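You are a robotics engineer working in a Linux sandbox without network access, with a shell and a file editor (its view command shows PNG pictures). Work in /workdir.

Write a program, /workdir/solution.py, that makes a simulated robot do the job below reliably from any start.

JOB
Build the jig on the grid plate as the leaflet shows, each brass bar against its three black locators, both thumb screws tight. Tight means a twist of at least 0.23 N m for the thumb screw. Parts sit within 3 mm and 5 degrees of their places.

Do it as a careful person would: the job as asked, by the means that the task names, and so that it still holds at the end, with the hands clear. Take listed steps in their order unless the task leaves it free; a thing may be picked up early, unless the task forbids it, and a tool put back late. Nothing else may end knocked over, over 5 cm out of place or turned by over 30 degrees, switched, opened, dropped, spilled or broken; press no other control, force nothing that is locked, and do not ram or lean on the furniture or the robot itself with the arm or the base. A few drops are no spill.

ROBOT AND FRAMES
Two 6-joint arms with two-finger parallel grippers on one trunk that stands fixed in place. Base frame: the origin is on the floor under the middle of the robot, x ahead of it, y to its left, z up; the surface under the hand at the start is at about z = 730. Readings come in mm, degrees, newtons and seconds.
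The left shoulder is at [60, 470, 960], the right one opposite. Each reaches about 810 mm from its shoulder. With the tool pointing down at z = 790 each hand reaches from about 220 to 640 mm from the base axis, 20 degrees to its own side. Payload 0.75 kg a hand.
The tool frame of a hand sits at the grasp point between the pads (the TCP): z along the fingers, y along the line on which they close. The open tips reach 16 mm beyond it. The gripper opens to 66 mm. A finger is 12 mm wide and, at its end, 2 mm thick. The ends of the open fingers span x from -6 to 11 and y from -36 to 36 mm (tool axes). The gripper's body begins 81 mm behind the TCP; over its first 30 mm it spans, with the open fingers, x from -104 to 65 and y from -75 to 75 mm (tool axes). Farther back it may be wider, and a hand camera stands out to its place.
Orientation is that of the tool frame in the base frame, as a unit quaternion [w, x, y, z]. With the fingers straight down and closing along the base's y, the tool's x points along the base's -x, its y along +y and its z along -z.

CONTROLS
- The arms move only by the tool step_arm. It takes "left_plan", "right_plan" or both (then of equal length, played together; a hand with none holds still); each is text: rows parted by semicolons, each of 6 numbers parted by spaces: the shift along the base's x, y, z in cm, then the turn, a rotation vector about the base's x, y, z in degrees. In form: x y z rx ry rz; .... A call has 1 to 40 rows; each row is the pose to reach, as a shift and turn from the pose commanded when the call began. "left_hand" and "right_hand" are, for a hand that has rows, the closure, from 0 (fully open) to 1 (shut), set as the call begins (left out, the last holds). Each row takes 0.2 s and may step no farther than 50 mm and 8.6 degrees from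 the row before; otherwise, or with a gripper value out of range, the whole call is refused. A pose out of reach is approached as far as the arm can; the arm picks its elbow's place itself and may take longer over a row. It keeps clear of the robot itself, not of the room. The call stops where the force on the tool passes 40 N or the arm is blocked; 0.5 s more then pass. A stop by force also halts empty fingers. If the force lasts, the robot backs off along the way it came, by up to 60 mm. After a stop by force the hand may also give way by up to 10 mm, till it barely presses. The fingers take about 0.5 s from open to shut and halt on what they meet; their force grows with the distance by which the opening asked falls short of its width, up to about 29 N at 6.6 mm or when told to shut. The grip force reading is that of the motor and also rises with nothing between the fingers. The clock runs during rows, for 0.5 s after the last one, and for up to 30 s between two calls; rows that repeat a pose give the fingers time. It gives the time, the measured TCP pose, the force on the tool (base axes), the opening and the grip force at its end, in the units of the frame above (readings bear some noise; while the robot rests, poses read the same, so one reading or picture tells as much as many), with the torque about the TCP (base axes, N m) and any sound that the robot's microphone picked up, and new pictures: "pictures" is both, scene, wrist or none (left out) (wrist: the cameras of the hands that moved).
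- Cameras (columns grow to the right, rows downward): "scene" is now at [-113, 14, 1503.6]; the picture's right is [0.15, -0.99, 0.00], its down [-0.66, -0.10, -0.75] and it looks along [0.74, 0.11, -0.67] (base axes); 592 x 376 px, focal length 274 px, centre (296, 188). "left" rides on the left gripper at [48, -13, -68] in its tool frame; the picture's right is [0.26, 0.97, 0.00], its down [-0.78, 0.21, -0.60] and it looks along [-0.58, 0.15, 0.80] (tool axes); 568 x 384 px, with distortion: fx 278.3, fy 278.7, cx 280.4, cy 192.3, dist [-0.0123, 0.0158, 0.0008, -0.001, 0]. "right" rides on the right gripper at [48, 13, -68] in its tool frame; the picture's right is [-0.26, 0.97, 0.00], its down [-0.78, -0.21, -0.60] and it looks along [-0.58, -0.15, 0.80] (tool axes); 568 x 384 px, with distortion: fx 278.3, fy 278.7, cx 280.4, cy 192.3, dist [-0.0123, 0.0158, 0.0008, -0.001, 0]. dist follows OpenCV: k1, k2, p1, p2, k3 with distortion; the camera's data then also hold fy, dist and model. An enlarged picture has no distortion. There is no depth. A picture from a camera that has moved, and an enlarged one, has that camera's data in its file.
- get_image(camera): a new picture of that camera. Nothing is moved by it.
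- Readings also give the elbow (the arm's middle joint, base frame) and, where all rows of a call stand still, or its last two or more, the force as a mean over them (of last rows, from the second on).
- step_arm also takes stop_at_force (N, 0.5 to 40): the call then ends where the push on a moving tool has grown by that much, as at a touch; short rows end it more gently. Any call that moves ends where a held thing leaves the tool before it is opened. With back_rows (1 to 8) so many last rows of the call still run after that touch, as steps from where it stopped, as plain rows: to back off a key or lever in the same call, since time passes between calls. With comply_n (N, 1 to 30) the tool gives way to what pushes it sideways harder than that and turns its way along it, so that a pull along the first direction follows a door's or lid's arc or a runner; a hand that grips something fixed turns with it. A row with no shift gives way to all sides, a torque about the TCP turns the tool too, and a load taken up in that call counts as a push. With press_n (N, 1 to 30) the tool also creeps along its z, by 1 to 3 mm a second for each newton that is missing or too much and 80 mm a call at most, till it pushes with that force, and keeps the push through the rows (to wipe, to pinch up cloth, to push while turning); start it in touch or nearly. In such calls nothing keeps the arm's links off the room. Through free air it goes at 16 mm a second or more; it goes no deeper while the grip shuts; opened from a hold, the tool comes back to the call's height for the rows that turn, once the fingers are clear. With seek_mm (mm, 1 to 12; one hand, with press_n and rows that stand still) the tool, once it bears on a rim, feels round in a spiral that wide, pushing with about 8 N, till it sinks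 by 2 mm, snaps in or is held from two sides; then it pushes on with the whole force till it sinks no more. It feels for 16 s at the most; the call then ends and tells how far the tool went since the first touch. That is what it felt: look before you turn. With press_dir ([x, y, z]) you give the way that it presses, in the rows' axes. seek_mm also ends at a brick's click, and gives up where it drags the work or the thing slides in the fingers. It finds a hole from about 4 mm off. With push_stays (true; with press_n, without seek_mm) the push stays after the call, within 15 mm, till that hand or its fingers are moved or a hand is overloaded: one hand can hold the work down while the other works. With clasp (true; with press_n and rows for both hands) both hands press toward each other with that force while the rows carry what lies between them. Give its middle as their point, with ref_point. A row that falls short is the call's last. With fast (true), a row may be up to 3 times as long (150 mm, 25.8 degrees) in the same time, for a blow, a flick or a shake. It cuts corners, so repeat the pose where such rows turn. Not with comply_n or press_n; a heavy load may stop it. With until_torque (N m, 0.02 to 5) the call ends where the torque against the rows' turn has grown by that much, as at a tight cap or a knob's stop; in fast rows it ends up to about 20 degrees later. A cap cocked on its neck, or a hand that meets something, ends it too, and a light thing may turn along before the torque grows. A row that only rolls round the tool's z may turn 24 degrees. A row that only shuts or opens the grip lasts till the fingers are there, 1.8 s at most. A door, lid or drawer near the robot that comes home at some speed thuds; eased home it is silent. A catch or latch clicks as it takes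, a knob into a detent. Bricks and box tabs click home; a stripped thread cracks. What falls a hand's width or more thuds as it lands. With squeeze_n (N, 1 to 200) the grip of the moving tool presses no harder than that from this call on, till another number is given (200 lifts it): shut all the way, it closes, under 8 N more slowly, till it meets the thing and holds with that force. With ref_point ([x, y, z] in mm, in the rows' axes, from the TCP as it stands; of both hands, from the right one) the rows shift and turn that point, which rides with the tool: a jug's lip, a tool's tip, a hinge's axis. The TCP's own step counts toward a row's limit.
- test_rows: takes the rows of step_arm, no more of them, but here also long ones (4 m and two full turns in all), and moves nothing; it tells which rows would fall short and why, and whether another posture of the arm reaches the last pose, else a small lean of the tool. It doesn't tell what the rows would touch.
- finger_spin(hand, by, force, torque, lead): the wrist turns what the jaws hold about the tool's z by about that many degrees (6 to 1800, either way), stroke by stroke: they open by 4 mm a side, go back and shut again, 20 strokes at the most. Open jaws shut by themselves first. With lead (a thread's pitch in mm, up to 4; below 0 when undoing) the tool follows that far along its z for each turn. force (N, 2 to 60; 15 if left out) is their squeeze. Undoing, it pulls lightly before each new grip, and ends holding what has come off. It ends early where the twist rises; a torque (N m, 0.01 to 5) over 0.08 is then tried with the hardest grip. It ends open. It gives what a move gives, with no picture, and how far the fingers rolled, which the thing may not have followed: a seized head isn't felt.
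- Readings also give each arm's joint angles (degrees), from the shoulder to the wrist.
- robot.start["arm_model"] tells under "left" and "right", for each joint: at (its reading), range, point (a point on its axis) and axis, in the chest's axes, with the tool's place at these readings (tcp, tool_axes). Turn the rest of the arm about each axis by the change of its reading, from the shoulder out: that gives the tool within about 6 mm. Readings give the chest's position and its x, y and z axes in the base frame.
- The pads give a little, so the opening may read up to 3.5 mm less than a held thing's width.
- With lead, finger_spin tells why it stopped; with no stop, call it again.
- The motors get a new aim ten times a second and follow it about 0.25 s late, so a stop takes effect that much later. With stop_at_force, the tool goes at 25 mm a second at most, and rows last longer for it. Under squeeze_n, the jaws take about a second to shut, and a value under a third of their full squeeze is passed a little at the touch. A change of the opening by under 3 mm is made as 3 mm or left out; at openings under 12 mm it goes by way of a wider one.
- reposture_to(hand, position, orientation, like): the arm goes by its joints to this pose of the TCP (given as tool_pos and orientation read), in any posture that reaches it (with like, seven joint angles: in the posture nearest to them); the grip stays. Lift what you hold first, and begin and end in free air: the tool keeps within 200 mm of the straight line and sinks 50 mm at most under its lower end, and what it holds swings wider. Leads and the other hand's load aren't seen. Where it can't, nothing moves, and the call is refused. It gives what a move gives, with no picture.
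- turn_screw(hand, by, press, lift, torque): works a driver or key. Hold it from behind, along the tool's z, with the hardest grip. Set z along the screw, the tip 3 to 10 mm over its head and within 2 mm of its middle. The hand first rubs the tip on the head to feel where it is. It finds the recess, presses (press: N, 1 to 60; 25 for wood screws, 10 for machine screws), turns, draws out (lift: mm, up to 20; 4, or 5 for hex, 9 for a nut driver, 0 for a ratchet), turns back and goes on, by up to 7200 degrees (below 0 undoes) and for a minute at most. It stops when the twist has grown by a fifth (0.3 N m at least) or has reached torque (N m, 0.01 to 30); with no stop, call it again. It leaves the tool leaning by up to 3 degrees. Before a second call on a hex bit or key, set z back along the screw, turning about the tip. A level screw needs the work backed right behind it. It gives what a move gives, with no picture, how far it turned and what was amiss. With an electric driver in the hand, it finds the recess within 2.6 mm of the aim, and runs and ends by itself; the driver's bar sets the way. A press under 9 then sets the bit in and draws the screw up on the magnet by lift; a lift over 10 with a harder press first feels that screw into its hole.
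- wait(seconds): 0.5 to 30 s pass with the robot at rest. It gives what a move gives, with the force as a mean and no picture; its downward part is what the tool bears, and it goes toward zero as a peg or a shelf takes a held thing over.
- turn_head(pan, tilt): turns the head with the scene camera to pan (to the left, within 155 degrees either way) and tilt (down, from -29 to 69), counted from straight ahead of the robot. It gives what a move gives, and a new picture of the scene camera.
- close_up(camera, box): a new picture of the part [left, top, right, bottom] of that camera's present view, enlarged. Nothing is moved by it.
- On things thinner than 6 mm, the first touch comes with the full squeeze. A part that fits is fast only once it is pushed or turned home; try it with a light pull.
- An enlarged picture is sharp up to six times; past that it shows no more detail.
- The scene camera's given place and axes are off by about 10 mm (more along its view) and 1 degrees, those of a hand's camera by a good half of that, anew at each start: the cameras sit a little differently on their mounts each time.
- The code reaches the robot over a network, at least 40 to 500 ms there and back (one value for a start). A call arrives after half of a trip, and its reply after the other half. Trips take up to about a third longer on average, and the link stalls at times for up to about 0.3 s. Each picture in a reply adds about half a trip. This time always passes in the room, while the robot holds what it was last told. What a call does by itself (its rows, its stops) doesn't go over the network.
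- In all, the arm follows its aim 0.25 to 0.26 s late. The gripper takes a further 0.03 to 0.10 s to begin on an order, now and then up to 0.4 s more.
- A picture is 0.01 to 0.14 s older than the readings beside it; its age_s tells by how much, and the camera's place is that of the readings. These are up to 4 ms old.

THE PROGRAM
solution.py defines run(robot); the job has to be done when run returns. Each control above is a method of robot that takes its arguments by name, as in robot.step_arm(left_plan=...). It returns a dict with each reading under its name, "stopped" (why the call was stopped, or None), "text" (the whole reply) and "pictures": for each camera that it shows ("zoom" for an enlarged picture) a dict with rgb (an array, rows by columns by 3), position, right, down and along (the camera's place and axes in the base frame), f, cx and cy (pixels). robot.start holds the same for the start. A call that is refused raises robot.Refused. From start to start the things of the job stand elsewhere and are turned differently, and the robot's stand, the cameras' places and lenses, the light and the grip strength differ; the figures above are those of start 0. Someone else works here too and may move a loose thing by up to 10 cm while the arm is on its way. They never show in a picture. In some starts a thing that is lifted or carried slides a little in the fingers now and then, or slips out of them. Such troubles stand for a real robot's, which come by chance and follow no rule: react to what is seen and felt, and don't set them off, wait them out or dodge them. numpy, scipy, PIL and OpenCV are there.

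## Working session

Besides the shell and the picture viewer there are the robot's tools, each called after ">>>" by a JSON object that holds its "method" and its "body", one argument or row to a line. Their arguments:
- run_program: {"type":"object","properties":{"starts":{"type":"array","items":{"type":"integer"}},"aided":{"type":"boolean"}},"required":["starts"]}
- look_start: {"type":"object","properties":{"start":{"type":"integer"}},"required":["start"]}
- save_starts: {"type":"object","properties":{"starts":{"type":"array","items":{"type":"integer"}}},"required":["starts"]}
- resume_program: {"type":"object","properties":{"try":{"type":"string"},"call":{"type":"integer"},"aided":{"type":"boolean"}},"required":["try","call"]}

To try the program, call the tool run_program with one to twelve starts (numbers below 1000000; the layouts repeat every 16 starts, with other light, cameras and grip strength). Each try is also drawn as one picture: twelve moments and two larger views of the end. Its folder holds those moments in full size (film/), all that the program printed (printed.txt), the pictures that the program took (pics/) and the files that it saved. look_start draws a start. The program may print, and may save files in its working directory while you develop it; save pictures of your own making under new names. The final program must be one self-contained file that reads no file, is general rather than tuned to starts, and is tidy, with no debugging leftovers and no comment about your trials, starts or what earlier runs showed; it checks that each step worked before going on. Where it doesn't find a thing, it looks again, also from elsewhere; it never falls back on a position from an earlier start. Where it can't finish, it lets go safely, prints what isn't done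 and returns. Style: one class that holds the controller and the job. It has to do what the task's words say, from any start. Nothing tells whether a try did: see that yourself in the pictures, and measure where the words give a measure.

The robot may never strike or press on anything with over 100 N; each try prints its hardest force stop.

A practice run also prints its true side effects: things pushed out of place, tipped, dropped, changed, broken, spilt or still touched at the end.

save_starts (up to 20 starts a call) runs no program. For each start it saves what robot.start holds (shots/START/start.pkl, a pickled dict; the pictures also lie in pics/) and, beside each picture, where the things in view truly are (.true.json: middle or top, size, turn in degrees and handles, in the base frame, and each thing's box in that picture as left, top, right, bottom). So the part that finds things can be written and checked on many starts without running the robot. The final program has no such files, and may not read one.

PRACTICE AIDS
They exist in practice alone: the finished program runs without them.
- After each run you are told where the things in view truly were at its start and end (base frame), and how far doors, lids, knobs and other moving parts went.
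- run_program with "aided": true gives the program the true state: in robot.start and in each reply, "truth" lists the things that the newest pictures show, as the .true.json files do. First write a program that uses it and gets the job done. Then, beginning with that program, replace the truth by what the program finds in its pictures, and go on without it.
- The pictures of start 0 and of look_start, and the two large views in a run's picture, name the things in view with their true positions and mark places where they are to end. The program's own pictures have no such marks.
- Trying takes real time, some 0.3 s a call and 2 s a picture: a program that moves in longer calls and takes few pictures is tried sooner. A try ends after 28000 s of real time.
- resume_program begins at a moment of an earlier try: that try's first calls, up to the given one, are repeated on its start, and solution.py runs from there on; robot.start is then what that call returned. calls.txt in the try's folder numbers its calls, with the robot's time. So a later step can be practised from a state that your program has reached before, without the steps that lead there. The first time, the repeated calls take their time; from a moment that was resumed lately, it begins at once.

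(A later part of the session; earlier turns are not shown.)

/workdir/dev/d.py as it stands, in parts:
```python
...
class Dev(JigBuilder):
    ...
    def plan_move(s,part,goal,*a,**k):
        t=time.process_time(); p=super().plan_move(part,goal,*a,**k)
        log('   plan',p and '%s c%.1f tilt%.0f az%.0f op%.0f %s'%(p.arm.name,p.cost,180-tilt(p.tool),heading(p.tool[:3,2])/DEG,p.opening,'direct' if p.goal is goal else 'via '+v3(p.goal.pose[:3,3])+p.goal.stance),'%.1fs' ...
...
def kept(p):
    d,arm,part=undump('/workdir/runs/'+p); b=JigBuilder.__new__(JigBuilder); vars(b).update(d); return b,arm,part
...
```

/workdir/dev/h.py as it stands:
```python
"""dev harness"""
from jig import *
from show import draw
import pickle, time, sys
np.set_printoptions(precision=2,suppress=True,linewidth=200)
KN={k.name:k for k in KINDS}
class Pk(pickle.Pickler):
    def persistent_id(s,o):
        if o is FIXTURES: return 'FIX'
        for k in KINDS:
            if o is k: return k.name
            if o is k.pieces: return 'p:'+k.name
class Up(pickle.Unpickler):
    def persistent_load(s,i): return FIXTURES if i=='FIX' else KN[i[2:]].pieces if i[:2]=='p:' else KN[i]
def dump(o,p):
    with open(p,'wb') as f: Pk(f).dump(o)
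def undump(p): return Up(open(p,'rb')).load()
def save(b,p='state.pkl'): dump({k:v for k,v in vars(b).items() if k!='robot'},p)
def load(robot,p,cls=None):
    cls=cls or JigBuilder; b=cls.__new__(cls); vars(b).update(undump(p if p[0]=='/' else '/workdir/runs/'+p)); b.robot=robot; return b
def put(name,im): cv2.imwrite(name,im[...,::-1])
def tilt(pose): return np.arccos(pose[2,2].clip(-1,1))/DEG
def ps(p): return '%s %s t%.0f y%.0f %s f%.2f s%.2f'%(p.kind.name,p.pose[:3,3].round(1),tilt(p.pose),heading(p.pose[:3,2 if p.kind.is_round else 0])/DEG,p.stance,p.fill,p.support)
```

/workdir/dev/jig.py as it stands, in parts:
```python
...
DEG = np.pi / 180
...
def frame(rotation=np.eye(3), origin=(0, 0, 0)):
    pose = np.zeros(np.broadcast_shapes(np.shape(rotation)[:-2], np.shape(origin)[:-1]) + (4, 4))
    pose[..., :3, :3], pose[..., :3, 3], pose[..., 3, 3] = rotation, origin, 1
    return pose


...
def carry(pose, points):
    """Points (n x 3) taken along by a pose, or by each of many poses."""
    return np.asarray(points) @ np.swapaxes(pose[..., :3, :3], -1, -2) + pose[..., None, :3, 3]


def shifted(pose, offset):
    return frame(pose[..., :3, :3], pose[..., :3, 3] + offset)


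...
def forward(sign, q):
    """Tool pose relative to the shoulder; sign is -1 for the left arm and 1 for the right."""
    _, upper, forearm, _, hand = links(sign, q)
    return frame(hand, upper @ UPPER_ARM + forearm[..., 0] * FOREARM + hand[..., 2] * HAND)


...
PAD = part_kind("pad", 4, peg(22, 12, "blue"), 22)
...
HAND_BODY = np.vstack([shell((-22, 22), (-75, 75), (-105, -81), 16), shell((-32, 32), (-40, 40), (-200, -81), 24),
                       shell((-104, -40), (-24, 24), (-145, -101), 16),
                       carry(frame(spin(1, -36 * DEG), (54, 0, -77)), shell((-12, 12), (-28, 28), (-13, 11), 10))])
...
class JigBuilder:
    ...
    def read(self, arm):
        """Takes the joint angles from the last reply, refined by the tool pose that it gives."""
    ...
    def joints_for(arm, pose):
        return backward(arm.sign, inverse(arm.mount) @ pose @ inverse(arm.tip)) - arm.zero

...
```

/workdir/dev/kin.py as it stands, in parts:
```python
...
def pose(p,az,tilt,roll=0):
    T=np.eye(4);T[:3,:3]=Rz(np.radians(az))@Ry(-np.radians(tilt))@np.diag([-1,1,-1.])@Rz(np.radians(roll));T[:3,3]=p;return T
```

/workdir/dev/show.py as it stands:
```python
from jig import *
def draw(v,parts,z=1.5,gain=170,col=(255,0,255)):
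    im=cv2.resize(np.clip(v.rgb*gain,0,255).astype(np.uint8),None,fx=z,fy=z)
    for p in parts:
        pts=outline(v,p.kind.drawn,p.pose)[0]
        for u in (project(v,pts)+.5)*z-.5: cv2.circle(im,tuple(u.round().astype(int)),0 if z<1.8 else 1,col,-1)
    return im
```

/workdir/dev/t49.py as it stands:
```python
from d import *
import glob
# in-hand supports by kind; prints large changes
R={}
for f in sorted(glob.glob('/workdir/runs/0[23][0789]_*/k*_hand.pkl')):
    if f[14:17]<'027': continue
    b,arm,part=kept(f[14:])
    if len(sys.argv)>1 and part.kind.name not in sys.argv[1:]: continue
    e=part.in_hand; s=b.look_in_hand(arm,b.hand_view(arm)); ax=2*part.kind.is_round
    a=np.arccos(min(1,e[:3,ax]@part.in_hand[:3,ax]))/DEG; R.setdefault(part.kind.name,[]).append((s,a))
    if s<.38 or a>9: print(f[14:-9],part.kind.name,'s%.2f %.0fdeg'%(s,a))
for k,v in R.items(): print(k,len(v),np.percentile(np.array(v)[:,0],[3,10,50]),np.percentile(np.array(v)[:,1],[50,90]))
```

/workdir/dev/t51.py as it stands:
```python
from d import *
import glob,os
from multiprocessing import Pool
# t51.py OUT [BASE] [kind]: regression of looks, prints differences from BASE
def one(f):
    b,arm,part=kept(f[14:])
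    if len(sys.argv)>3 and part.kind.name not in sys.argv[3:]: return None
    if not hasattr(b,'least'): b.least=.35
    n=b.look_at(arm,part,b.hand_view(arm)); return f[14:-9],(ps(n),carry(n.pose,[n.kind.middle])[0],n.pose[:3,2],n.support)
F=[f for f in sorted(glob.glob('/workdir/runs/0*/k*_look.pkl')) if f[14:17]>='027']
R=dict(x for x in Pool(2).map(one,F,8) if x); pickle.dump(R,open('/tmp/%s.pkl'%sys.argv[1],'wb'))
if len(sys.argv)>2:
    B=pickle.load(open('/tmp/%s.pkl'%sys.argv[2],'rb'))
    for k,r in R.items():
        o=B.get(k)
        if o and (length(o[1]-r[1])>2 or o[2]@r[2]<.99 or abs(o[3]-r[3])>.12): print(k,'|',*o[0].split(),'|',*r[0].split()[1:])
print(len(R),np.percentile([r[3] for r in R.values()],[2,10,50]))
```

View /workdir/pics/a.png

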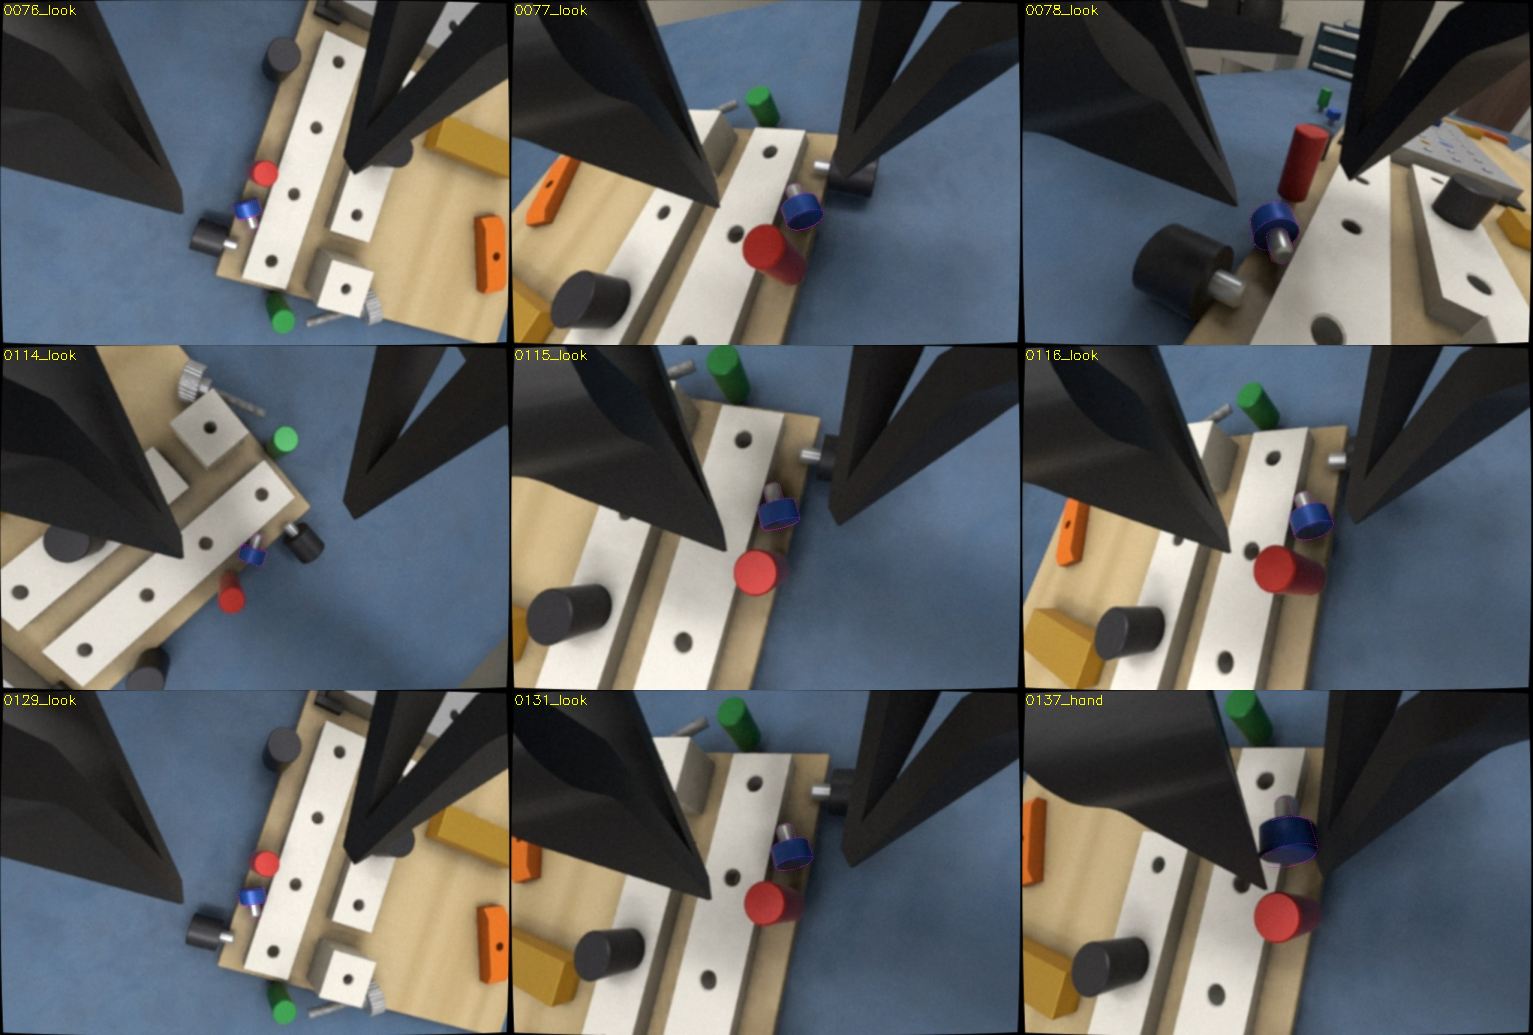

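```bash
cd /workdir/dev && export OMP_NUM_THREADS=1 && grep -n -B4 -A3 REACH ../runs/028_start7/log.txt | cut -c1-150; cat > t57.py <<'E'
from d import *
b,arm,part=kept('031_start5/k0123_look.pkl'); print(arm.q/DEG, b.reply['right_tool_pos'], b.reply['right_elbow'],b.reply['text'][:600])
part=[p for p in b.parts if p.kind is PAD and p.pose[0,3]<-200][0]
slot=b.steps[0][3]; p=b.plan_move(part,slot,{},4); print(p.cost)
for dz in (60,40,22,0):
    q=b.joints_for(arm,shifted(p.tool,dz*Z)); T=frame(origin=arm.shoulder)@forward(1,q); print(dz,q/DEG,T[:3,3],'wrist',T[:3,3]-200*T[:3,2],'body lo',carry(T,HAND_BODY).min(0))
print(arm.limits/DEG)
b,arm,part=kept('031_start5/k0142_look.pkl'); print(arm.q/DEG)
E
python t57.py; ls ../runs/031_start5/film
```

```text
144-   plan right c4.0 tilt60 az81 op36 direct 1.1s
145-   c310 t754 hand s0.76 w16.7 (2.8 1.1 0.5) 0.3deg
146-   c311 t758 hand s0.78 w16.7 (-0.6 -0.7 0.1) 0.1deg
147-   c317 t768 entered after 6
148:      c319 t771 REACH
149:      c320 t772 REACH
150:      c321 t774 REACH
151-   c323 t779 look red pin [49.   7.2 15.1] t88 y80 askew f0.00 s0.36 d (-11.0 7.2 15.1) 0.8s
152-c323 t779 FAILED the red pin is not where it was
153-c332 t788 survey 6.1s 20
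[ 60.02  22.6  128.23 -46.27  55.38 -33.99] [299.0, -293.3, 797.7] [145.1, -323.0, 1214.1] clock: 285.1
left_tool_pos: [250.2, 559.0, 1053.1]
left_orientation: [-0.001, -0.001, 1.0, -0.003]
left_contact_force: [-0.3, 0.0, 0.5]
left_mean force: [0.29, 0.14, 0.0]
left_ft_torque: [0.04, 0.0, 0.04]
left_gripper_width: 39.6
left_gripper_force: 0.0
left_joint angles: [-25.3, -28.2, 0.0, 118.1, 0.2, 90.3, -25.2]
left_elbow: [-21.1, 431.9, 1252.9]
right_tool_pos: [299.0, -293.3, 797.7]
right_orientation: [0.143, 0.853, -0.398, 0.304]
right_contact_force: [2.6, 2.1, 3.3]
right_mean force: [1.78, 0.99, 2.93]
right_ft_torque: [0.01, 0.17, 0.06]
right_gripper_width: 54.0
right_gripper_force: 0.
8.609070276540006
60 [ 60.31  21.18 127.79 -46.07  56.81 -35.65] [ 301.05 -290.2   807.72] wrist [ 217.65 -193.1   961.39] body lo [ 170.09 -312.66  818.71]
40 [ 60.33  24.84 127.66 -47.89  54.44 -32.45] [ 301.14 -290.2   787.82] wrist [ 217.59 -193.02  941.37] body lo [ 170.16 -312.61  798.69]
22 [ 60.34  28.23 127.3  -49.62  52.48 -29.56] [ 301.23 -290.18  769.92] wrist [ 217.54 -192.95  923.35] body lo [ 170.21 -312.57  780.67]
0 [ 60.36  32.45 126.56 -51.83  50.32 -26.03] [ 301.34 -290.15  748.02] wrist [ 217.47 -192.87  901.33] body lo [ 170.27 -312.51  758.64]
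[[-174.4 -103.4    2.6 -174.4 -104.4 -174.4]
 [ 174.4   69.4  177.4  174.4  125.4  174.4]]
[ 52.83  31.19 110.5  -25.45  72.58 -25.98]
00_0s.png
01_47s.png
02_93s.png
03_154s.png
04_216s.png
05_355s.png
06_514s.png
07_780s.png
08_915s.png
09_1136s.png
10_1334s.png
11_1578s.png
```

```bash
cd /workdir && for r in 3 5 7 15; do echo -n "$r entered: "; grep -o "entered after [0-9]*" runs/031_start$r/log.txt | awk '{printf $3" "}'; echo; done; for r in 030_start16 030_start26 030_start27 030_start28 029_start25 029_start29 029_start30; do echo -n "$r: "; grep -o "entered after [0-9]*" runs/$r/log.txt | awk '{printf $3" "}'; echo; done; sed -n 200,272p runs/031_start3/log.txt | grep -v "^   plan" | cut -c1-130
```

```text
3 entered: 6 6 12 6 11 3 6 4 6 10 6 4 6 6 6 
5 entered: 6 4 5 4 2 6 5 6 4 5 14 4 4 3 5 2 
7 entered: 12 6 6 3 35 4 6 12 10 5 6 6 13 3 6 6 
15 entered: 5 24 14 
030_start16: 4 6 6 19 6 6 6 6 6 6 41 2 12 6 6 27 
030_start26: 6 2 3 2 5 6 5 3 6 4 6 6 2 2 
030_start27: 2 3 3 6 6 6 11 3 5 6 12 6 6 6 6 6 
030_start28: 4 4 4 6 6 3 2 4 6 10 6 6 4 4 5 5 
029_start25: 8 4 2 6 9 12 8 6 4 23 12 3 4 2 4 4 
029_start29: 5 14 20 3 6 6 6 6 14 3 26 6 4 21 4 6 
029_start30: 6 3 6 8 6 9 24 4 11 6 6 26 4 6 2 3 
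   c418 t971 look brass bar [105.1 210.1 -20. ] t0 y0 level f0.88 s0.83 d (-0.2 -0.1 -0.1) 0.9s
   c422 t980 hand s0.67 w31.5 (0.7 -0.0 -0.5) 0.6deg
   c423 t981 DROP brass bar (101.1 211.4 10.3)
c425 t984 FAILED the brass bar is not held well
c433 t991 survey 7.9s 20
      brass bar [100.5 210.8 -20. ] t0 y1 level f0.82 s0.88
c433 t991 FILL brass bar (-4.0 60.0 12.0)
   c433 t991 seek brass bar (100.5 210.8 -12.0)
   c434 t1005 look brass bar [101.4 208.2 -19.2] t4 y0 askew f0.86 s0.90 d (-0.2 -1.7 0.3) 0.9s
   c435 t1013 look brass bar [100.9 210.5 -20.2] t0 y0 askew f0.91 s0.89 d (-0.5 2.3 -1.0) 0.9s
   c441 t1025 hand s0.54 w31.5 (-0.2 0.4 -0.4) 0.5deg
      c442 t1028 STOP the left arm was stopped in row 8 (left hand): the held thing left the tool; the commanded
c442 t1028 FAILED the left arm was stopped in row 8 (left hand): the held thing left the tool; the commanded pose is now the measu
c450 t1035 survey 7.5s 20
      brass bar [-14.9  93.6   0. ] t0 y174 level f0.63 s0.64
c450 t1035 FILL brass bar (-4.0 -60.0 12.0)
   c451 t1053 look brass bar [-14.5  93.7   0. ] t0 y174 level f0.76 s0.75 d (0.4 0.1 0.0) 1.0s
   c457 t1065 hand s0.63 w31.5 (1.1 0.9 -0.7) 0.5deg
   c458 t1066 DROP brass bar (-31.1 112.5 40.0)
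c460 t1071 FAILED the brass bar is not held well
c468 t1077 survey 7.0s 20
      brass bar [-49.2 104.7   0. ] t0 y162 level f0.62 s0.72
c468 t1077 FILL brass bar (-4.0 -60.0 12.0)
   c468 t1077 seek brass bar (-49.2 104.7 8.0)
   c469 t1091 look brass bar [-47.6 101.9   1. ] t3 y-18 askew f0.75 s0.95 d (-0.4 -0.7 0.9) 1.0s
   c470 t1103 look brass bar [-47.5 104.2   0.1] t1 y-18 askew f0.49 s0.52 d (0.1 2.2 -0.9) 3.3s
   c476 t1117 hand s0.61 w31.5 (-0.9 0.6 -0.5) 1.5deg
   c477 t1121 DROP brass bar (-202.4 72.4 48.7)
c479 t1124 FAILED the brass bar is not held well
c487 t1130 survey 7.7s 20
      brass bar [-245.4   70.9  -32. ] t0 y71 level f0.75 s0.86
c487 t1130 FILL brass bar (-4.0 60.0 12.0)
   c487 t1130 seek brass bar (-245.4 70.9 -24.0)
   c488 t1145 look brass bar [-244.7   70.3  -32. ] t0 y71 askew f0.58 s0.96 d (-1.9 -8.5 0.1) 0.8s
   c490 t1156 look brass bar [-259.9   95.6  -32. ] t0 y70 askew f-0.13 s0.01 d (-15.2 25.3 0.0) 0.5s
c490 t1156 FAILED the brass bar is not where it was
c499 t1163 survey 7.7s 20
      brass bar [-183.6   90.7  -31.9] t0 y72 level f0.69 s0.83
c499 t1163 FILL brass bar (-4.0 60.0 12.0)
   c499 t1163 seek brass bar (105.4 -209.9 -11.9)
   c500 t1177 look brass bar [ 105.7 -210.6  -20.1] t3 y0 askew f0.85 s0.89 d (0.2 -0.8 0.8) 0.9s
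   c501 t1188 look brass bar [ 106.6 -209.7  -20.6] t0 y0 askew f0.85 s0.74 d (1.0 0.9 -0.6) 0.8s
   c502 t1191 look brass bar [ 105.7 -209.5  -20. ] t0 y0 level f0.80 s0.66 d (-1.0 0.2 0.6) 0.9s
   c506 t1200 hand s0.63 w31.5 (1.1 0.1 -0.4) 0.5deg
   c507 t1204 hand s0.50 w31.5 (0.6 0.0 -0.0) 0.1deg
   c516 t1220 look brass bar [-3.5 59.5 12. ] t0 y0 level f0.59 s0.68 d (-1.1 0.1 -0.1) 0.9s
c516 t1220 FILL brass bar (-4.0 -60.0 12.0)
   c516 t1220 seek brass bar (-183.6 90.7 -23.9)
   c517 t1225 look brass bar [-183.2   90.3  -32.1] t1 y72 askew f0.69 s0.96 d (0.5 -0.1 -0.3) 0.9s
   c518 t1233 look brass bar [-183.1   90.1  -31.9] t0 y72 level f0.74 s0.74 d (0.1 -0.2 0.2) 0.9s
   c522 t1242 hand s0.83 w31.5 (-1.0 1.4 -0.8) 0.6deg
   c523 t1246 hand s0.73 w31.5 (0.2 -0.1 -0.3) 0.2deg
   c530 t1260 look brass bar [ -3.5 -59.5  12.1] t0 y0 level f0.87 s0.87 d (-1.7 0.1 0.9) 1.0s
      in_place True brass bar [-3.5 59.8 12. ] t0 y0 level f0.59 s0.68
      in_place True brass bar [ -3.5 -59.4  12. ] t0 y0 level f0.87 s0.87
c537 t1265 survey 6.3s 20
c537 t1265 FILL strap (0.0 90.0 28.0)
   c538 t1278 look strap [114.2 320.1 -20. ] t0 y50 level f0.84 s0.66 d (-0.1 -0.5 -0.0) 0.9s
```

```bash
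cd /workdir && for r in 030_start16 030_start27 029_start25 029_start29 029_start30 028_start2 028_start6 028_start8 027_start1 027_start4; do echo "$r: "; awk '/FILL thumb/{printf "\n   "} /head \(/{h=$NF} /stroke/{for(i=1;i<=NF;i++) {if($i=="Tz") t=$(i+1); if($i=="g") g=$(i+1)}; printf "%s@%s ", t, h}' runs/$r/log.txt | tr -d ')' ; echo " g=$(grep stroke runs/$r/log.txt | tail -1 | grep -o 'g [0-9.]*') $(grep stroke runs/$r/log.txt | tail -1 | grep -o ' n[0-9]*')"; done | grep -v '^ *$' | cut -c1-330
```

```text
030_start16: 
   0.17@ 0.07@4.9 0.14@4.6 0.12@4.0 0.2@3.6 0.19@3.2 0.16@2.8 0.22@2.5 0.14@2.0 0.15@1.3 0.21@1.1 0.18@0.6 0.23@0.4 0.3@-0.2 0.38@-0.4 0.48@-0.2 0.4@-0.4 0.45@-0.2 
   0.19@-0.2 0.19@5.0 0.19@4.5 0.24@4.1 0.13@3.6 0.2@3.0 0.23@2.6 0.2@2.0 0.19@1.7 0.21@1.2 0.16@1.0 0.2@0.5 0.6@-0.2 0.54@-0.0  g=g 32.8  n27
030_start27: 
   0.14@ 0.15@4.6 0.2@4.3 0.18@3.5 0.17@3.3 0.2@2.6 0.19@2.4 0.17@1.7 0.22@1.5 0.21@0.8 0.17@0.2 0.57@-0.1 0.55@-0.3 
   0.11@-0.3 0.12@3.8 0.12@3.5 0.16@2.7 0.13@2.3 0.11@1.4 0.1@0.8 0.15@0.3 0.22@-0.4 0.65@-1.0 0.48@-1.2  g=g 29.4  n37
029_start25: 
   0.17@ 0.17@4.2 0.17@3.7 0.2@3.1 0.13@2.9 0.15@2.5 0.21@1.9 0.15@1.5 0.16@0.7 0.19@0.5 0.2@-0.2 0.41@-0.7 0.41@-0.8 0.5@-0.7 0.47@-0.7 
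   0.09@-0.7 0.17@4.0 0.18@3.4 0.15@2.7 0.15@2.0 0.17@1.4 0.17@0.8 0.16@0.4 0.24@-0.5 0.46@-0.7 0.59@-1.1  g=g 22.3  n37
029_start29: 
   0.17@ 0.19@4.7 0.2@4.1 0.21@3.4 0.18@2.9 0.19@2.5 0.21@2.0 0.23@1.7 0.25@1.0 0.21@0.6 0.49@0.0 0.5@-0.4 
   0.1@-0.4 0.18@4.2 0.21@3.9 0.21@3.4 0.18@2.9 0.16@2.5 0.17@2.5 0.23@2.0 0.21@1.4 0.2@1.0 0.18@0.6 0.18@0.4 0.19@-0.1 0.24@-0.4 0.53@-0.8 0.58@-1.0  g=g 29.1  n23
029_start30: 
   0.19@ 0.19@4.7 0.19@4.2 0.17@3.6 0.2@3.4 0.17@2.9 0.21@2.2 0.21@1.6 0.15@1.2 0.17@0.7 0.19@0.4 0.65@-0.1 0.57@-0.3 
   0.07@-0.3 0.21@4.2 0.17@3.5 0.16@2.7 0.12@2.0 0.14@1.7 0.12@1.1 0.19@0.2 0.26@-0.4 0.48@-0.9 0.53@-1.0  g=g 33.4  n37
028_start2: 
   0.06@ 0.19@4.4 0.18@4.1 0.19@3.4 0.17@2.9 0.2@2.5 0.19@1.9 0.21@1.3 0.16@1.0 0.23@0.3 0.46@-0.3 0.57@-0.7 0.58@-0.6 
   0.18@-0.6 0.16@4.3 0.14@3.8 0.17@3.2 0.19@2.5 0.16@2.2 0.15@1.3 0.13@0.7 0.24@0.0 0.62@-0.7 0.58@-1.0  g=g 32.8  n37
028_start6: 
   0.13@ 0.18@3.9 0.2@4.4 0.11@3.2 0.18@3.0 0.15@2.7 0.16@2.2 0.16@1.5 0.13@1.1 0.17@0.5 0.18@0.3 0.55@-0.5 0.63@-0.5 
   0.16@-0.5 0.16@4.0 0.17@3.3 0.17@2.4 0.16@2.0 0.18@1.4 0.17@0.9 0.16@0.2 0.27@-0.5 0.4@-1.3 0.5@-1.3 0.44@-1.5  g=g 26.9  n37
028_start8: 
   0.13@ 0.17@4.3 0.19@3.9 0.2@3.2 0.16@2.7 0.11@2.1 0.22@1.8 0.21@1.1 0.17@0.5 0.19@0.2 0.47@-0.3 0.36@-0.6 0.5@-0.8 
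   0.17@-0.8 0.18@4.5 0.17@3.5 0.2@3.1 0.2@2.5 0.16@2.0 0.2@0.9 0.21@0.6 0.24@-0.3 0.41@-0.8 0.5@-0.7 0.53@-0.8  g=g 20.3  n37
027_start1: 
   0.11@ 0.15@4.1 0.16@3.7 0.1@3.2 0.17@2.7 0.14@2.1 0.11@1.6 0.09@1.1 0.09@0.6 0.15@0.2 0.41@-0.6 0.53@-0.9 
   0.12@-0.9 0.17@4.0 0.18@3.3 0.12@2.7 0.14@2.1 0.18@1.6 0.2@0.8 0.18@0.0 0.23@-0.6 0.49@-1.3 0.41@-1.1  g=g 33.0  n37
027_start4: 
   0.03@ 0.12@4.2 0.11@3.5 0.17@2.8 0.16@2.3 0.17@1.8 0.15@1.4 0.15@0.6 0.15@0.2 0.23@-0.2 0.55@-0.8 0.59@-0.8 
   0.16@-0.8 0.14@4.0 0.14@3.3 0.19@2.7 0.16@2.2 0.11@1.5 0.19@0.9 0.15@0.1 0.24@-0.3 0.31@-1.3 0.51@-1.2 0.44@-1.1  g=g 33.4  n37
```

```bash
cd /workdir && for r in 030_start16 030_start27 029_start25 029_start29 029_start30 028_start2 028_start6 028_start8 027_start1 027_start4 031_start5 031_start7; do echo "$r: $(grep 'in_place' runs/$r/log.txt | tail -4 | sed 's/ *in_place//; s/level.*//; s/brass //; s/ t0//' | tr -s ' ' | tr '\n' '|')"; done; grep -c "no loose" runs/0[23]*/log.txt | grep -v ":0"; grep "in_place False brass" runs/0[23]*/log.txt | cut -c1-140
```

```text
030_start16:  True bar [-3.2 59.8 12. ] y0 | True bar [ -4.2 -59.6 12. ] y0 | True strap [-0.1 89.3 28. ] y91 | True strap [ -1. -89.9 28. ] y91 |
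030_start27:  True bar [-3.4 59.5 12. ] y-0 | True bar [ -4.7 -60.2 12. ] y0 | True strap [-0.2 89.3 28. ] y90 | True strap [ -0.9 -91. 28. ] y90 |
029_start25:  True bar [-3.2 60. 12. ] y0 | True bar [ -4.5 -60.2 12. ] y-0 | True strap [ 1.2 90.6 28. ] y90 | True strap [ -1.9 -90.4 28. ] y90 |
029_start29:  True bar [-3.8 59.8 12. ] y0 | True bar [ -4.3 -59.7 12. ] y0 | True strap [-1. 91. 28.] y90 | True strap [ -0.2 -89.7 28. ] y91 |
029_start30:  True bar [-3.6 59.5 12. ] y-0 | True bar [ -4.3 -59.6 12. ] y0 | True strap [ 0.1 90.5 28. ] y91 | True strap [ -0.9 -90.3 28. ] y90 |
028_start2:  True bar [-3.6 59.7 12. ] y0 | True bar [ -4.1 -59.6 12. ] y-0 | True strap [-0.6 89.7 28. ] y91 | True strap [ -0.9 -90.2 28. ] y91 |
028_start6:  True bar [-3.5 59.8 12. ] y-0 | True bar [ -4.8 -59.9 12. ] y-0 | True strap [-0.1 90.3 28. ] y89 | True strap [ -1.4 -90.3 28. ] y91 |
028_start8:  True bar [-3.5 59.5 12. ] y-0 | True bar [ -4.4 -59.7 12. ] y0 | True strap [ 0.2 89.8 28. ] y90 | True strap [ -1.6 -90.6 28. ] y89 |
027_start1:  True bar [-3.8 59.8 12. ] y-0 | True bar [ -4.5 -59.6 12. ] y-0 | True strap [ 0. 90.1 28. ] y90 | True strap [ 0. -90. 28.] y91 |
027_start4:  True bar [-3.8 59.5 12. ] y-0 | True bar [ -4.2 -59.6 12. ] y0 | True strap [ 0.5 90.3 28. ] y90 | True strap [ -1.3 -90.9 28. ] y91 |
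031_start5:  True bar [-3.4 59.6 12. ] y-0 | True bar [ -3.5 -59.4 12. ] y0 | True strap [-0.6 90.2 28. ] y90 | True strap [ -0.4 -90.5 28. ] y91 |
031_start7:  True bar [-3.1 59.6 12. ] y-0 | True bar [ -3.8 -59.9 12. ] y0 | True strap [-0.1 90.4 28. ] y90 | True strap [ -1.4 -90.2 28. ] y90 |
runs/026_start3/log.txt:13
runs/026_start5/log.txt:7
runs/029_start31/log.txt:1
runs/031_start15/log.txt:6
runs/031_start3/log.txt:6
```

```bash
cd /workdir && cat src/c_vision.py
```

```text
# ---------------------------------------------------------------- pictures

def camera_pose(picture):
    left, _, right = np.linalg.svd(np.transpose([picture[axis] for axis in ("right", "down", "along")]))
    return frame(left @ right, picture["position"])


def make_view(picture, pose, white=np.ones(3)):
    """A picture without lens distortion, scaled so that the plate's grey is 1, and its camera."""
    rgb, f, centre = picture["rgb"], picture["f"], np.array([picture["cx"], picture["cy"]])
    if picture.get("dist") is not None and np.any(picture["dist"]):
        ideal, real = (np.array([[f, 0, centre[0]], [0, fy, centre[1]], [0, 0, 1]]) for fy in (f, picture["fy"]))
        rgb = cv2.undistort(rgb, real, np.asarray(picture["dist"], float), None, ideal)
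    return Record(rgb=(rgb / white).astype(np.float32), f=f, centre=centre, pose=pose, blockers=[])


def seen_from(view, pose):
    return Record(**{**vars(view), "pose": pose})


def project(view, points):
    local = (points - view.pose[:3, 3]) @ view.pose[:3, :3]
    return local[..., :2] / np.maximum(local[..., 2:], 5) * view.f + view.centre


def rays(view, pixels):
    flat = (np.asarray(pixels) - view.centre) / view.f
    return unit(np.concatenate([flat, np.ones_like(flat[..., :1])], -1)) @ view.pose[:3, :3].T


def on_level(view, pixels, z):
    ray = rays(view, pixels)
    return view.pose[:3, 3] + ray * ((z - view.pose[2, 3]) / ray[..., 2])[..., None]


def in_picture(view, pixels, margin):
    return ((pixels > margin) & (pixels < np.array(view.rgb.shape[1::-1]) - 1 - margin)).all(-1)


def sample(image, pixels):
    grid = pixels.reshape(len(pixels), -1, 2).astype(np.float32)
    values = cv2.remap(image, grid, None, cv2.INTER_LINEAR, borderMode=cv2.BORDER_REPLICATE)
    return values.reshape(pixels.shape[:-1] + image.shape[2:])


def hole_blobs(view):
    """Middles of the dark round spots on a bright ground."""
    grey = cv2.GaussianBlur(view.rgb.mean(2), (0, 0), 0.6)
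    ground = cv2.morphologyEx(grey, cv2.MORPH_CLOSE, np.ones((35, 35), np.uint8))
    ratio = grey / (ground + 1e-3)
    _, labels, stats, _ = cv2.connectedComponentsWithStats((ratio < 0.58).astype(np.uint8))
    bright, found = 0.35 * np.percentile(ground, 98), []
    for label, (x, y, w, h, area) in enumerate(stats):
        if not 6 <= area <= 900 or not in_picture(view, np.array([[x, y], [x + w, y + h]]), 2).all():
            continue
        window = np.s_[y - 2:y + h + 2, x - 2:x + w + 2]
        spot = cv2.dilate((labels[window] == label).astype(np.uint8), np.ones((3, 3)))
        m = cv2.moments((ramp(ratio[window], 0.85, 0.55) * spot).astype(np.float32))
        spread = np.sqrt(max(m["mu20"] * m["mu02"] - m["mu11"] ** 2, 1e-9)) / m["m00"]
        if ground[window].mean() > bright and m["m00"] > 0.85 * 4 * np.pi * spread:
            found.append((x - 2 + m["m10"] / m["m00"], y - 2 + m["m01"] / m["m00"]))
    return np.reshape(found, (-1, 2))


def match_holes(view, blobs, holes, pose, gates):
    """Moves the camera till the holes lie on the blobs: its pose and the pairs of indices."""
    tree, trial = cKDTree(blobs), seen_from(view, pose)
    lens = np.array([[view.f, 0, view.centre[0]], [0, view.f, view.centre[1]], [0, 0, 1]])
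    for gate in gates:
        gap, nearest = tree.query(project(trial, holes))
        used = np.flatnonzero(gap < gate)
        if len(used) < 6:
            return pose, used[:0], used[:0]
        back = inverse(trial.pose)
        turn, shift = cv2.solvePnPRefineLM(holes[used], blobs[nearest[used]], lens, None,
                                           cv2.Rodrigues(back[:3, :3])[0], back[:3, 3:].copy())
        trial.pose = inverse(frame(cv2.Rodrigues(turn)[0], shift.ravel()))
    return trial.pose, used, nearest[used]


def locate_grid(view, height):
    """The camera's pose over the plate, given its rough pose over a level plate at that height."""
    blobs = hole_blobs(view)
    if len(blobs) < 20:
        return None
    spots = on_level(view, blobs, height)
    tree, best = cKDTree(spots), (0, None)
    for middle in spots:
        ways = spots[abs(length(spots - middle) - 60) < 5] - middle
        for way in ways:
            plate = frame(spin(2, heading(way)), middle)
            stripe = sample(view.rgb, project(view, carry(plate, np.transpose(mesh([-78], range(-90, 91, 20), [0])))))
            score = np.sum(tree.query(carry(plate, PLATE_HOLES))[0] < 6) + 5 * likeness(stripe, "red").mean()
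            best = max(best, (score, plate), key=itemgetter(0))
    if best[0] < 30:
        return None
    pose = match_holes(view, blobs, PLATE_HOLES, inverse(best[1]) @ view.pose, (8, 5, 3, 2))[0]
    pose, used, _ = match_holes(view, blobs, BORES, pose, (6, 4, 2, 1.5))
    return pose if len(used) >= 28 else None


def centre_on_plate(view):
    """Moves the view along with the plate, which may slide a little in its brackets."""
    spots = on_level(view, hole_blobs(view), BORES[0, 2])
    gap, nearest = cKDTree(PLATE_HOLES).query(spots)
    if np.sum(gap < 4) >= 8:
        view.pose = shifted(view.pose, np.median((PLATE_HOLES[nearest] - spots)[gap < 4], 0) * [1, 1, 0])


def search_holes(view, blobs):
    """The camera pose, some degrees from the view's, that best explains which holes and rings are seen."""
    eye, tree, trials = view.pose[:3, 3], cKDTree(blobs), []
    bright = 0.4 * np.percentile(view.rgb, 95)
    marks = (np.vstack(list(RINGED_HOLES.values()))[:, None] + rings([(0, 7.5)], 8)).reshape(-1, 3)

    def rated(pose):
        trial = seen_from(view, match_holes(view, blobs, PLATE_HOLES, pose, (7, 5, 4, 3, 2))[0])
        pixels = project(trial, HOLES)
        met = tree.query(pixels)[0] < 2
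        blank = in_picture(view, pixels, 6) & (sample(view.rgb, pixels).mean(1) > bright)
        _, saturation, value = hue_saturation_value(sample(view.rgb, project(trial, marks)))
        ringed = (saturation > 0.3) & (value > bright) & in_picture(view, project(trial, marks), 0)
        return met.sum() - np.sum(blank & ~met) + ringed.sum() / 4 - length(trial.pose[:3, 3] - eye) / 10, trial.pose

    toward, seen = unit(PLATE_HOLES - eye), rays(view, blobs)
    for ray in seen[np.argsort(length(blobs - np.median(blobs, 0)))[:6]]:
        for hole in toward[toward @ ray > np.cos(14 * DEG)]:
            for roll in np.arange(-12, 13, 3) * DEG:
                turn = Rotation.from_rotvec(hole * roll) * Rotation.from_rotvec(np.cross(ray, hole))
                pose = nudged(view.pose, np.r_[0, 0, 0, turn.as_rotvec()])
                gaps = tree.query(project(seen_from(view, pose), PLATE_HOLES))[0]
                trials.append((np.exp(-gaps ** 2 / 30).sum(), pose))
    poses = [pose for _, pose in sorted(trials, key=itemgetter(0))[-50:]] + [view.pose]
    pose = max(map(rated, poses), key=itemgetter(0))[1]
    return max((rated(shifted(pose, step)) for step in PLATE_HOLES[abs(PLATE_HOLES[:, 1]) < 70]), key=itemgetter(0))[1]


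def outline(view, pieces, pose):
    """Points on the visible outline of each piece, with their outward normals in the picture."""
    eye, found = view.pose[:3, 3], []
    for index, piece in enumerate(pieces):
        corners = carry(pose, piece.points)
        pixels = project(view, corners)
        hull = cv2.convexHull(pixels.astype(np.float32), returnPoints=False)[:, 0]
        sides = pixels[np.roll(hull, -1)] - pixels[hull]
        way = np.r_[0, np.cumsum(length(sides))]
        marks = np.arange(0.5, way[-1], max(2.0, way[-1] / 90))
        side = np.searchsorted(way, marks) - 1
        share = ((marks - way[side]) / (way[side + 1] - way[side]))[:, None]
        points = corners[hull[side]] * (1 - share) + corners[np.roll(hull, -1)[side]] * share
        normals = unit(sides[side]) @ [[0, -1], [1, 0]]
        shown = in_picture(view, project(view, points), 5)
        shown &= ~hidden(eye, points, [([other for other in pieces if other is not piece and other.hides], pose)])
        found.append((points[shown], normals[shown], np.full(shown.sum(), index)))
    points, normals, owner = (np.concatenate(column) for column in zip(*found))
    shown = ~hidden(eye, points, view.blockers, 0.4)
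    return points[shown], normals[shown], owner[shown]


def find_edges(view, pixels, normals, colours, reach):
    """Along each normal, the offset of the likeliest edge of a thing of that colour, its weight and its clearness."""
    steps = np.arange(-reach - 4, reach + 4.1, 0.5)
    lines = pixels[:, None] + steps[:, None] * normals[:, None]
    across = normals[:, None] @ [[0, 1], [-1, 0]]
    profile = sum(sample(view.rgb, lines + k * across) for k in (-1, 0, 1)) / 3
    slope = length(gaussian_filter1d(profile, 1.6, axis=1, order=1))
    contrast = slope / np.sqrt(profile.mean(2) + 0.1)
    member = np.zeros_like(slope)
    for colour in set(colours):
        member[colours == colour] = likeness(profile[colours == colour], colour)
    inside, outside = np.roll(member, 4, 1), np.roll(member, -4, 1)
    before, after = np.roll(slope, 1, 1), np.roll(slope, -1, 1)
    clearness = ramp(contrast, 0.004, 0.012) * contrast / (contrast + 0.015)
    clearness *= (slope >= before) & (slope > after) & (abs(steps) <= reach)
    weight = clearness * (0.1 + 0.9 * inside) * (1 - 0.5 * outside)
    rows, best = np.arange(len(pixels)), np.argmax(weight / (1 + (2 * steps / reach) ** 2), 1)
    fine = 0.25 * (after - before)[rows, best] / np.maximum((2 * slope - before - after)[rows, best], 1e-9)
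    return steps[best] + np.clip(fine, -0.25, 0.25), weight[rows, best], clearness[rows, best]


EDGE_BIAS = 0.35  # pixels by which blur and glare may move all edges of an outline inward or outward


def fit_shape(pieces, pose, views, prior, reaches=(8, 5, 3, 2)):
    """Moves the pieces till their outlines lie on the edges in the views.

    Each view brings its blockers; prior(pose) gives further residuals in units of their spread.
    Returns the pose and how well its outline is borne out, from 0 to 1.
    """
    colours, support = np.array([piece.colour for piece in pieces]), 0.0
    for reach in reaches:
        found = []
        for view in views:
            points, normals, owner = outline(view, pieces, pose)
            if len(points) > 5:
                pixels = project(view, points)
                pull = np.transpose([((project(view, points + 0.1 * axis) - pixels) * normals).sum(1) * 10
                                     for axis in (X, Y, Z)])
                found.append((np.c_[pull, np.cross(points - pose[:3, 3], pull), np.ones(len(pull))],
                              *find_edges(view, pixels, normals, colours[owner], reach)))
        if not found:
            return pose, 0.0
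        rows, offsets, weights, clearness = map(np.concatenate, zip(*found))
        strain = prior(pose)
        sizes = np.array([0.1] * 3 + [0.003] * 3)
        bend = np.transpose([(prior(nudged(pose, step)) - strain) / step.sum() for step in np.diag(sizes)] + [0 * strain])
        damping = np.diag([1 / 15] * 3 + [1 / 0.3] * 3 + [1 / EDGE_BIAS]) ** 2
        step = np.zeros(7)
        for spread in np.geomspace(reach, reach / 5, 4):
            trust = weights / (1 + ((offsets - rows @ step) / spread) ** 2) ** 2 / max(reach / 2, 1) ** 2
            step = np.linalg.solve(rows.T @ (trust[:, None] * rows) + bend.T @ bend + damping,
                                   rows.T @ (trust * offsets) - bend.T @ strain)
        pose = nudged(pose, step[:6])
        met = np.exp(-(offsets - rows @ step) ** 2)
        support = max(np.mean(met * np.minimum(2.5 * weights, 1)), np.mean(met * np.minimum(2.5 * clearness, 1)) - 0.25)
    return pose, support


def hue_saturation_value(rgb):
    red, green, blue = np.moveaxis(rgb, -1, 0)
    value = np.maximum(np.maximum(red, green), blue)
    hue = np.arctan2(np.sqrt(3) * (green - blue), 2 * red - green - blue) / DEG
    return hue, (value - np.minimum(np.minimum(red, green), blue)) / (value + 0.04), value


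# Middle and half width of the hue, and the saturation below which it counts for nothing. Brass mirrors its surroundings.
PAINTS = {"blue": [(223, 12, 0.45)], "green": [(131, 28, 0.25)], "red": [(0, 9, 0.42)], "orange": [(23, 8, 0.56)],
          "brass": [(44, 9, 0.5), (57, 8, 0.22)]}


def likeness(rgb, colour):
    """From 0 to 1, how far these pixels have that colour."""
    hue, saturation, value = hue_saturation_value(rgb)
    if colour in ("finger", "hole"):
        return ramp(value, 0.7, 0.5)
    if colour == "black":
        warm_glow = 0.07 * (abs(hue - 25) < 35) * ramp(value, 0.42, 0.3)
        return ramp(value, 0.62, 0.5) * ramp(saturation * (value + 0.04) - warm_glow, 0.1, 0.06)
    if colour == "steel":
        return ramp(saturation, 0.25, 0.16) * ramp(value, 0.25, 0.42)
    return np.max([ramp(abs(wrap(hue - middle, 360)), width + 5, width) * ramp(saturation, least, least + 0.12)
                   for middle, width, least in PAINTS[colour]], 0)
```

```bash
cd /workdir/dev && export OMP_NUM_THREADS=1 && cat > t58.py <<'E'
from d import *
import glob
for r in '030_start16 030_start27 029_start25 028_start6 028_start8'.split():
    f=sorted(glob.glob('/workdir/runs/%s/k*_survey.pkl'%r))[-1]
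    b,_,_=kept(f[len('/workdir/runs/'):]); T=b.reply.get('truth')
    print(r,f[-16:],len(T) if T else None)
    if T: print([(t.get('name'),t.get('middle'),t.get('turn',t.get('turned'))) for t in (T if isinstance(T,list) else T.values())][:24])
E
python t58.py | cut -c1-1200
```

```text
030_start16 k0621_survey.pkl 16
[('rest pad', None, None), ('rest pad', None, None), ('locator', None, None), ('locator', None, None), ('locator', None, None), ('heel post', None, None), ('brass bar', None, None), ('strap clamp', None, None), ('rest pad', None, None), ('rest pad', None, None), ('locator', None, None), ('locator', None, None), ('locator', None, None), ('heel post', None, None), ('brass bar', None, None), ('strap clamp', None, None)]
030_start27 k0492_survey.pkl 16
[('rest pad', None, None), ('rest pad', None, None), ('locator', None, None), ('locator', None, None), ('locator', None, None), ('heel post', None, None), ('brass bar', None, None), ('strap clamp', None, None), ('rest pad', None, None), ('rest pad', None, None), ('locator', None, None), ('locator', None, None), ('locator', None, None), ('heel post', None, None), ('brass bar', None, None), ('strap clamp', None, None)]
029_start25 k0520_survey.pkl 16
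[('rest pad', None, None), ('rest pad', None, None), ('locator', None, None), ('locator', None, None), ('locator', None, None), ('heel post', None, None), ('brass bar', None, None), ('strap clamp', None, None), ('rest pad', None, None), ('rest pad', None, None), ('locator', None, None), ('locator', None, None), ('locator', None, None), ('heel post', None, None), ('brass bar', None, None), ('strap clamp', None, None)]
028_start6 k0535_survey.pkl 16
[('rest pad', None, None), ('rest pad', None, None), ('locator', None, None), ('locator', None, None), ('locator', None, None), ('heel post', None, None), ('brass bar', None, None), ('strap clamp', None, None), ('rest pad', None, None), ('rest pad', None, None), ('locator', None, None), ('locator', None, None), ('locator', None, None), ('heel post', None, None), ('brass bar', None, None), ('strap clamp', None, None)]
028_start8 k0556_survey.pkl 16
[('rest pad', None, None), ('rest pad', None, None), ('locator', None, None), ('locator', None, None), ('locator', None, None), ('heel post', None, None), ('brass bar', None, None), ('strap clamp', None, None), ('rest pad', None, None), ('rest pad', None, None), ('locator', None, None), ('locator', None, None), ('locator', None, None), ('heel post', None, None), ('brass bar', None, None), ('strap clamp', None, None)]
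```

```bash
cd /workdir/dev && export OMP_NUM_THREADS=1 && cat > t58.py <<'E'
from d import *
import glob
first=True
for r in '030_start16 030_start27 029_start25 028_start6 028_start8 029_start29'.split():
  fs=sorted(glob.glob('/workdir/runs/%s/k*_survey.pkl'%r))
  for f in fs[-2:]:
    b,_,_=kept(f[len('/workdir/runs/'):]); T=b.reply.get('truth')
    if first: print(T[0]); first=False
    key=[k for k in T[0] if 'middle' in k][0]; tk=[k for k in T[0] if 'turn' in k or 'yaw' in k][0]
    L=np.array([t[key] for t in T if t['name']=='locator'])
    print(r,f[-16:-11],'loc',L[:,:2].round(1).tolist() if 0 else '', [(t['name'][:5],np.round(np.subtract(t[key],L.mean(0)-[20,0,0])[:2],1).tolist(),t[tk]) for t in T if t['name'] in('brass bar','strap clamp')],len(L))
E
python t58.py | cut -c1-400
```

```text
{'name': 'rest pad', 'centre': [540.0, 39.0, 762.0], 'size': [22.0, 22.0, 24.0], 'yaw': -45.0, 'tilt': 0, 'foot_top_z': [750.0, 774.0]}Traceback (most recent call last):
  File "/workdir/dev/t58.py", line 9, in <module>
    key=[k for k in T[0] if 'middle' in k][0]; tk=[k for k in T[0] if 'turn' in k or 'yaw' in k][0]
        ~~~~~~~~~~~~~~~~~~~~~~~~~~~~~~~~~~^^^
IndexError: list index out of range
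```

```bash
cd /workdir/dev && export OMP_NUM_THREADS=1 && sed -i "s/if 'middle' in k/if 'centre' in k/" t58.py && python t58.py | cut -c1-300
```

```text
{'name': 'rest pad', 'centre': [540.0, 39.0, 762.0], 'size': [22.0, 22.0, 24.0], 'yaw': -45.0, 'tilt': 0, 'foot_top_z': [750.0, 774.0]}
030_start16 k0538 loc  [('brass', [-2.8, 60.0], -90.0), ('strap', [0.2, 89.0], -89.0), ('brass', [-3.8, -59.0], -90.0), ('strap', [-0.8, -92.0], -90.0)] 6
030_start16 k0621 loc  [('brass', [-3.7, 60.0], -90.0), ('strap', [0.3, 89.0], -89.0), ('brass', [-4.7, -59.0], -90.0), ('strap', [-0.7, -90.0], -89.0)] 6
030_start27 k0387 loc  [('brass', [-3.0, 59.2], -90.0), ('strap', [0.0, 91.2], -90.0), ('brass', [-4.0, -59.8], -90.0), ('strap', [0.0, -89.8], -90.0)] 6
030_start27 k0492 loc  [('brass', [-3.3, 59.8], -90.0), ('strap', [-0.3, 89.8], -90.0), ('brass', [-4.3, -60.2], -90.0), ('strap', [-0.3, -90.2], -90.0)] 6
029_start25 k0413 loc  [('brass', [-3.0, 60.0], 90.0), ('strap', [1.0, 89.0], -90.0), ('brass', [-4.0, -60.0], -90.0), ('strap', [0.0, -90.0], -91.0)] 6
029_start25 k0520 loc  [('brass', [-3.5, 60.8], 90.0), ('strap', [1.5, 90.8], -90.0), ('brass', [-4.5, -59.2], -90.0), ('strap', [-1.5, -89.2], -90.0)] 6
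028_start6 k0433 loc  [('brass', [-4.0, 60.0], -90.0), ('strap', [-1.0, 90.0], -90.0), ('brass', [-4.0, -60.0], -90.0), ('strap', [0.0, -90.0], -90.0)] 6
028_start6 k0535 loc  [('brass', [-3.2, 60.3], -90.0), ('strap', [-0.2, 90.3], -91.0), ('brass', [-4.2, -59.7], -90.0), ('strap', [-1.2, -89.7], -90.0)] 6
028_start8 k0451 loc  [('brass', [-3.0, 59.0], -90.0), ('strap', [0.0, 91.0], 90.0), ('brass', [-4.0, -60.0], 90.0), ('strap', [-1.0, -91.0], 89.0)] 6
028_start8 k0556 loc  [('brass', [-4.0, 60.3], -90.0), ('strap', [0.0, 90.3], 90.0), ('brass', [-5.0, -59.7], 90.0), ('strap', [-2.0, -89.7], 89.0)] 6
029_start29 k0520 loc  [('brass', [-4.0, 59.8], 90.0), ('strap', [1.0, 91.8], 90.0), ('brass', [-4.0, -59.2], -90.0), ('strap', [1.0, -88.2], -90.0)] 6
029_start29 k0638 loc  [('brass', [-4.0, 59.5], 90.0), ('strap', [-1.0, 90.5], 90.0), ('brass', [-4.0, -59.5], -90.0), ('strap', [0.0, -89.5], -89.0)] 6
```

```bash
cd /workdir && cp -r src /tmp/src_before_tidy && awk 'length>120{print FILENAME":"FNR": "length}' src/*.py; python -m pyflakes dev/jig.py 2>&1 | head; cat dev/sub.py; grep -n "fit_shape" src/*.py dev/d.py dev/show.py dev/t11.py dev/t51.py dev/t49.py | cut -c1-150; python - <<'E'
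import re,ast
src=open('/workdir/dev/jig.py').read(); t=ast.parse(src)
names=[n.name for n in ast.walk(t) if isinstance(n,(ast.FunctionDef,ast.ClassDef))]+[x.id for n in t.body if isinstance(n,ast.Assign) for g in n.targets for x in ast.walk(g) if isinstance(x,ast.Name)]
print([n for n in names if len(re.findall(r'\b%s\b'%n,src))<2])
print([n.name for n in ast.walk(t) if isinstance(n,ast.FunctionDef) and not ast.get_docstring(n) and n.end_lineno-n.lineno>4])
E
```

```text
src/b_shapes.py:75: 122
src/b_shapes.py:140: 122
src/c_vision.py:207: 122
src/c_vision.py:227: 121
src/d_finder.py:111: 122
src/d_finder.py:163: 121
src/m_control.py:245: 123
src/m_control.py:252: 122
src/m_control.py:271: 124
src/n_plan.py:98: 125
src/o_actions.py:270: 123
src/q_main.py:8: 121
src/q_main.py:46: 124
python3.13: No module named pyflakes
def sub(f,a,b,n=1):
    f='/workdir/src/'+[x for x in __import__('os').listdir('/workdir/src') if x.startswith(f)][0]
    s=open(f).read(); assert s.count(a)==n,(f,a,s.count(a)); open(f,'w').write(s.replace(a,b))
src/c_vision.py:185:def fit_shape(pieces, pose, views, prior, reaches=(8, 5, 3, 2)):
src/d_finder.py:122:    """What is known of a resting part, as residuals for fit_shape."""
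src/d_finder.py:158:    pose, support = fit_shape(kind.drawn, start, [view], stance_prior(kind, start, stance, supports),
src/m_control.py:270:            pose, support = fit_shape(finger_pieces(opening, FINGER[:2]), np.eye(4), [view],
src/o_actions.py:48:                pose, support = fit_shape(part.kind.drawn, start, [view], prior, reaches)
src/o_actions.py:256:        pose, support = fit_shape([SCREW.drawn[0], *SCREW.drawn[-2:]], start, [self.hand_view(arm)],
src/q_main.py:28:        pose, support = fit_shape(part.kind.drawn, start, [view], lambda pose: twist_to(pose, start) / spread)
['__init__']
['jacobian', 'rated', '__init__', 'make_arm', 'find_fingers', 'lift', 'seat_peg', 'put_down', 'get_ready', 'do_job', 'misfit', 'prior']
```

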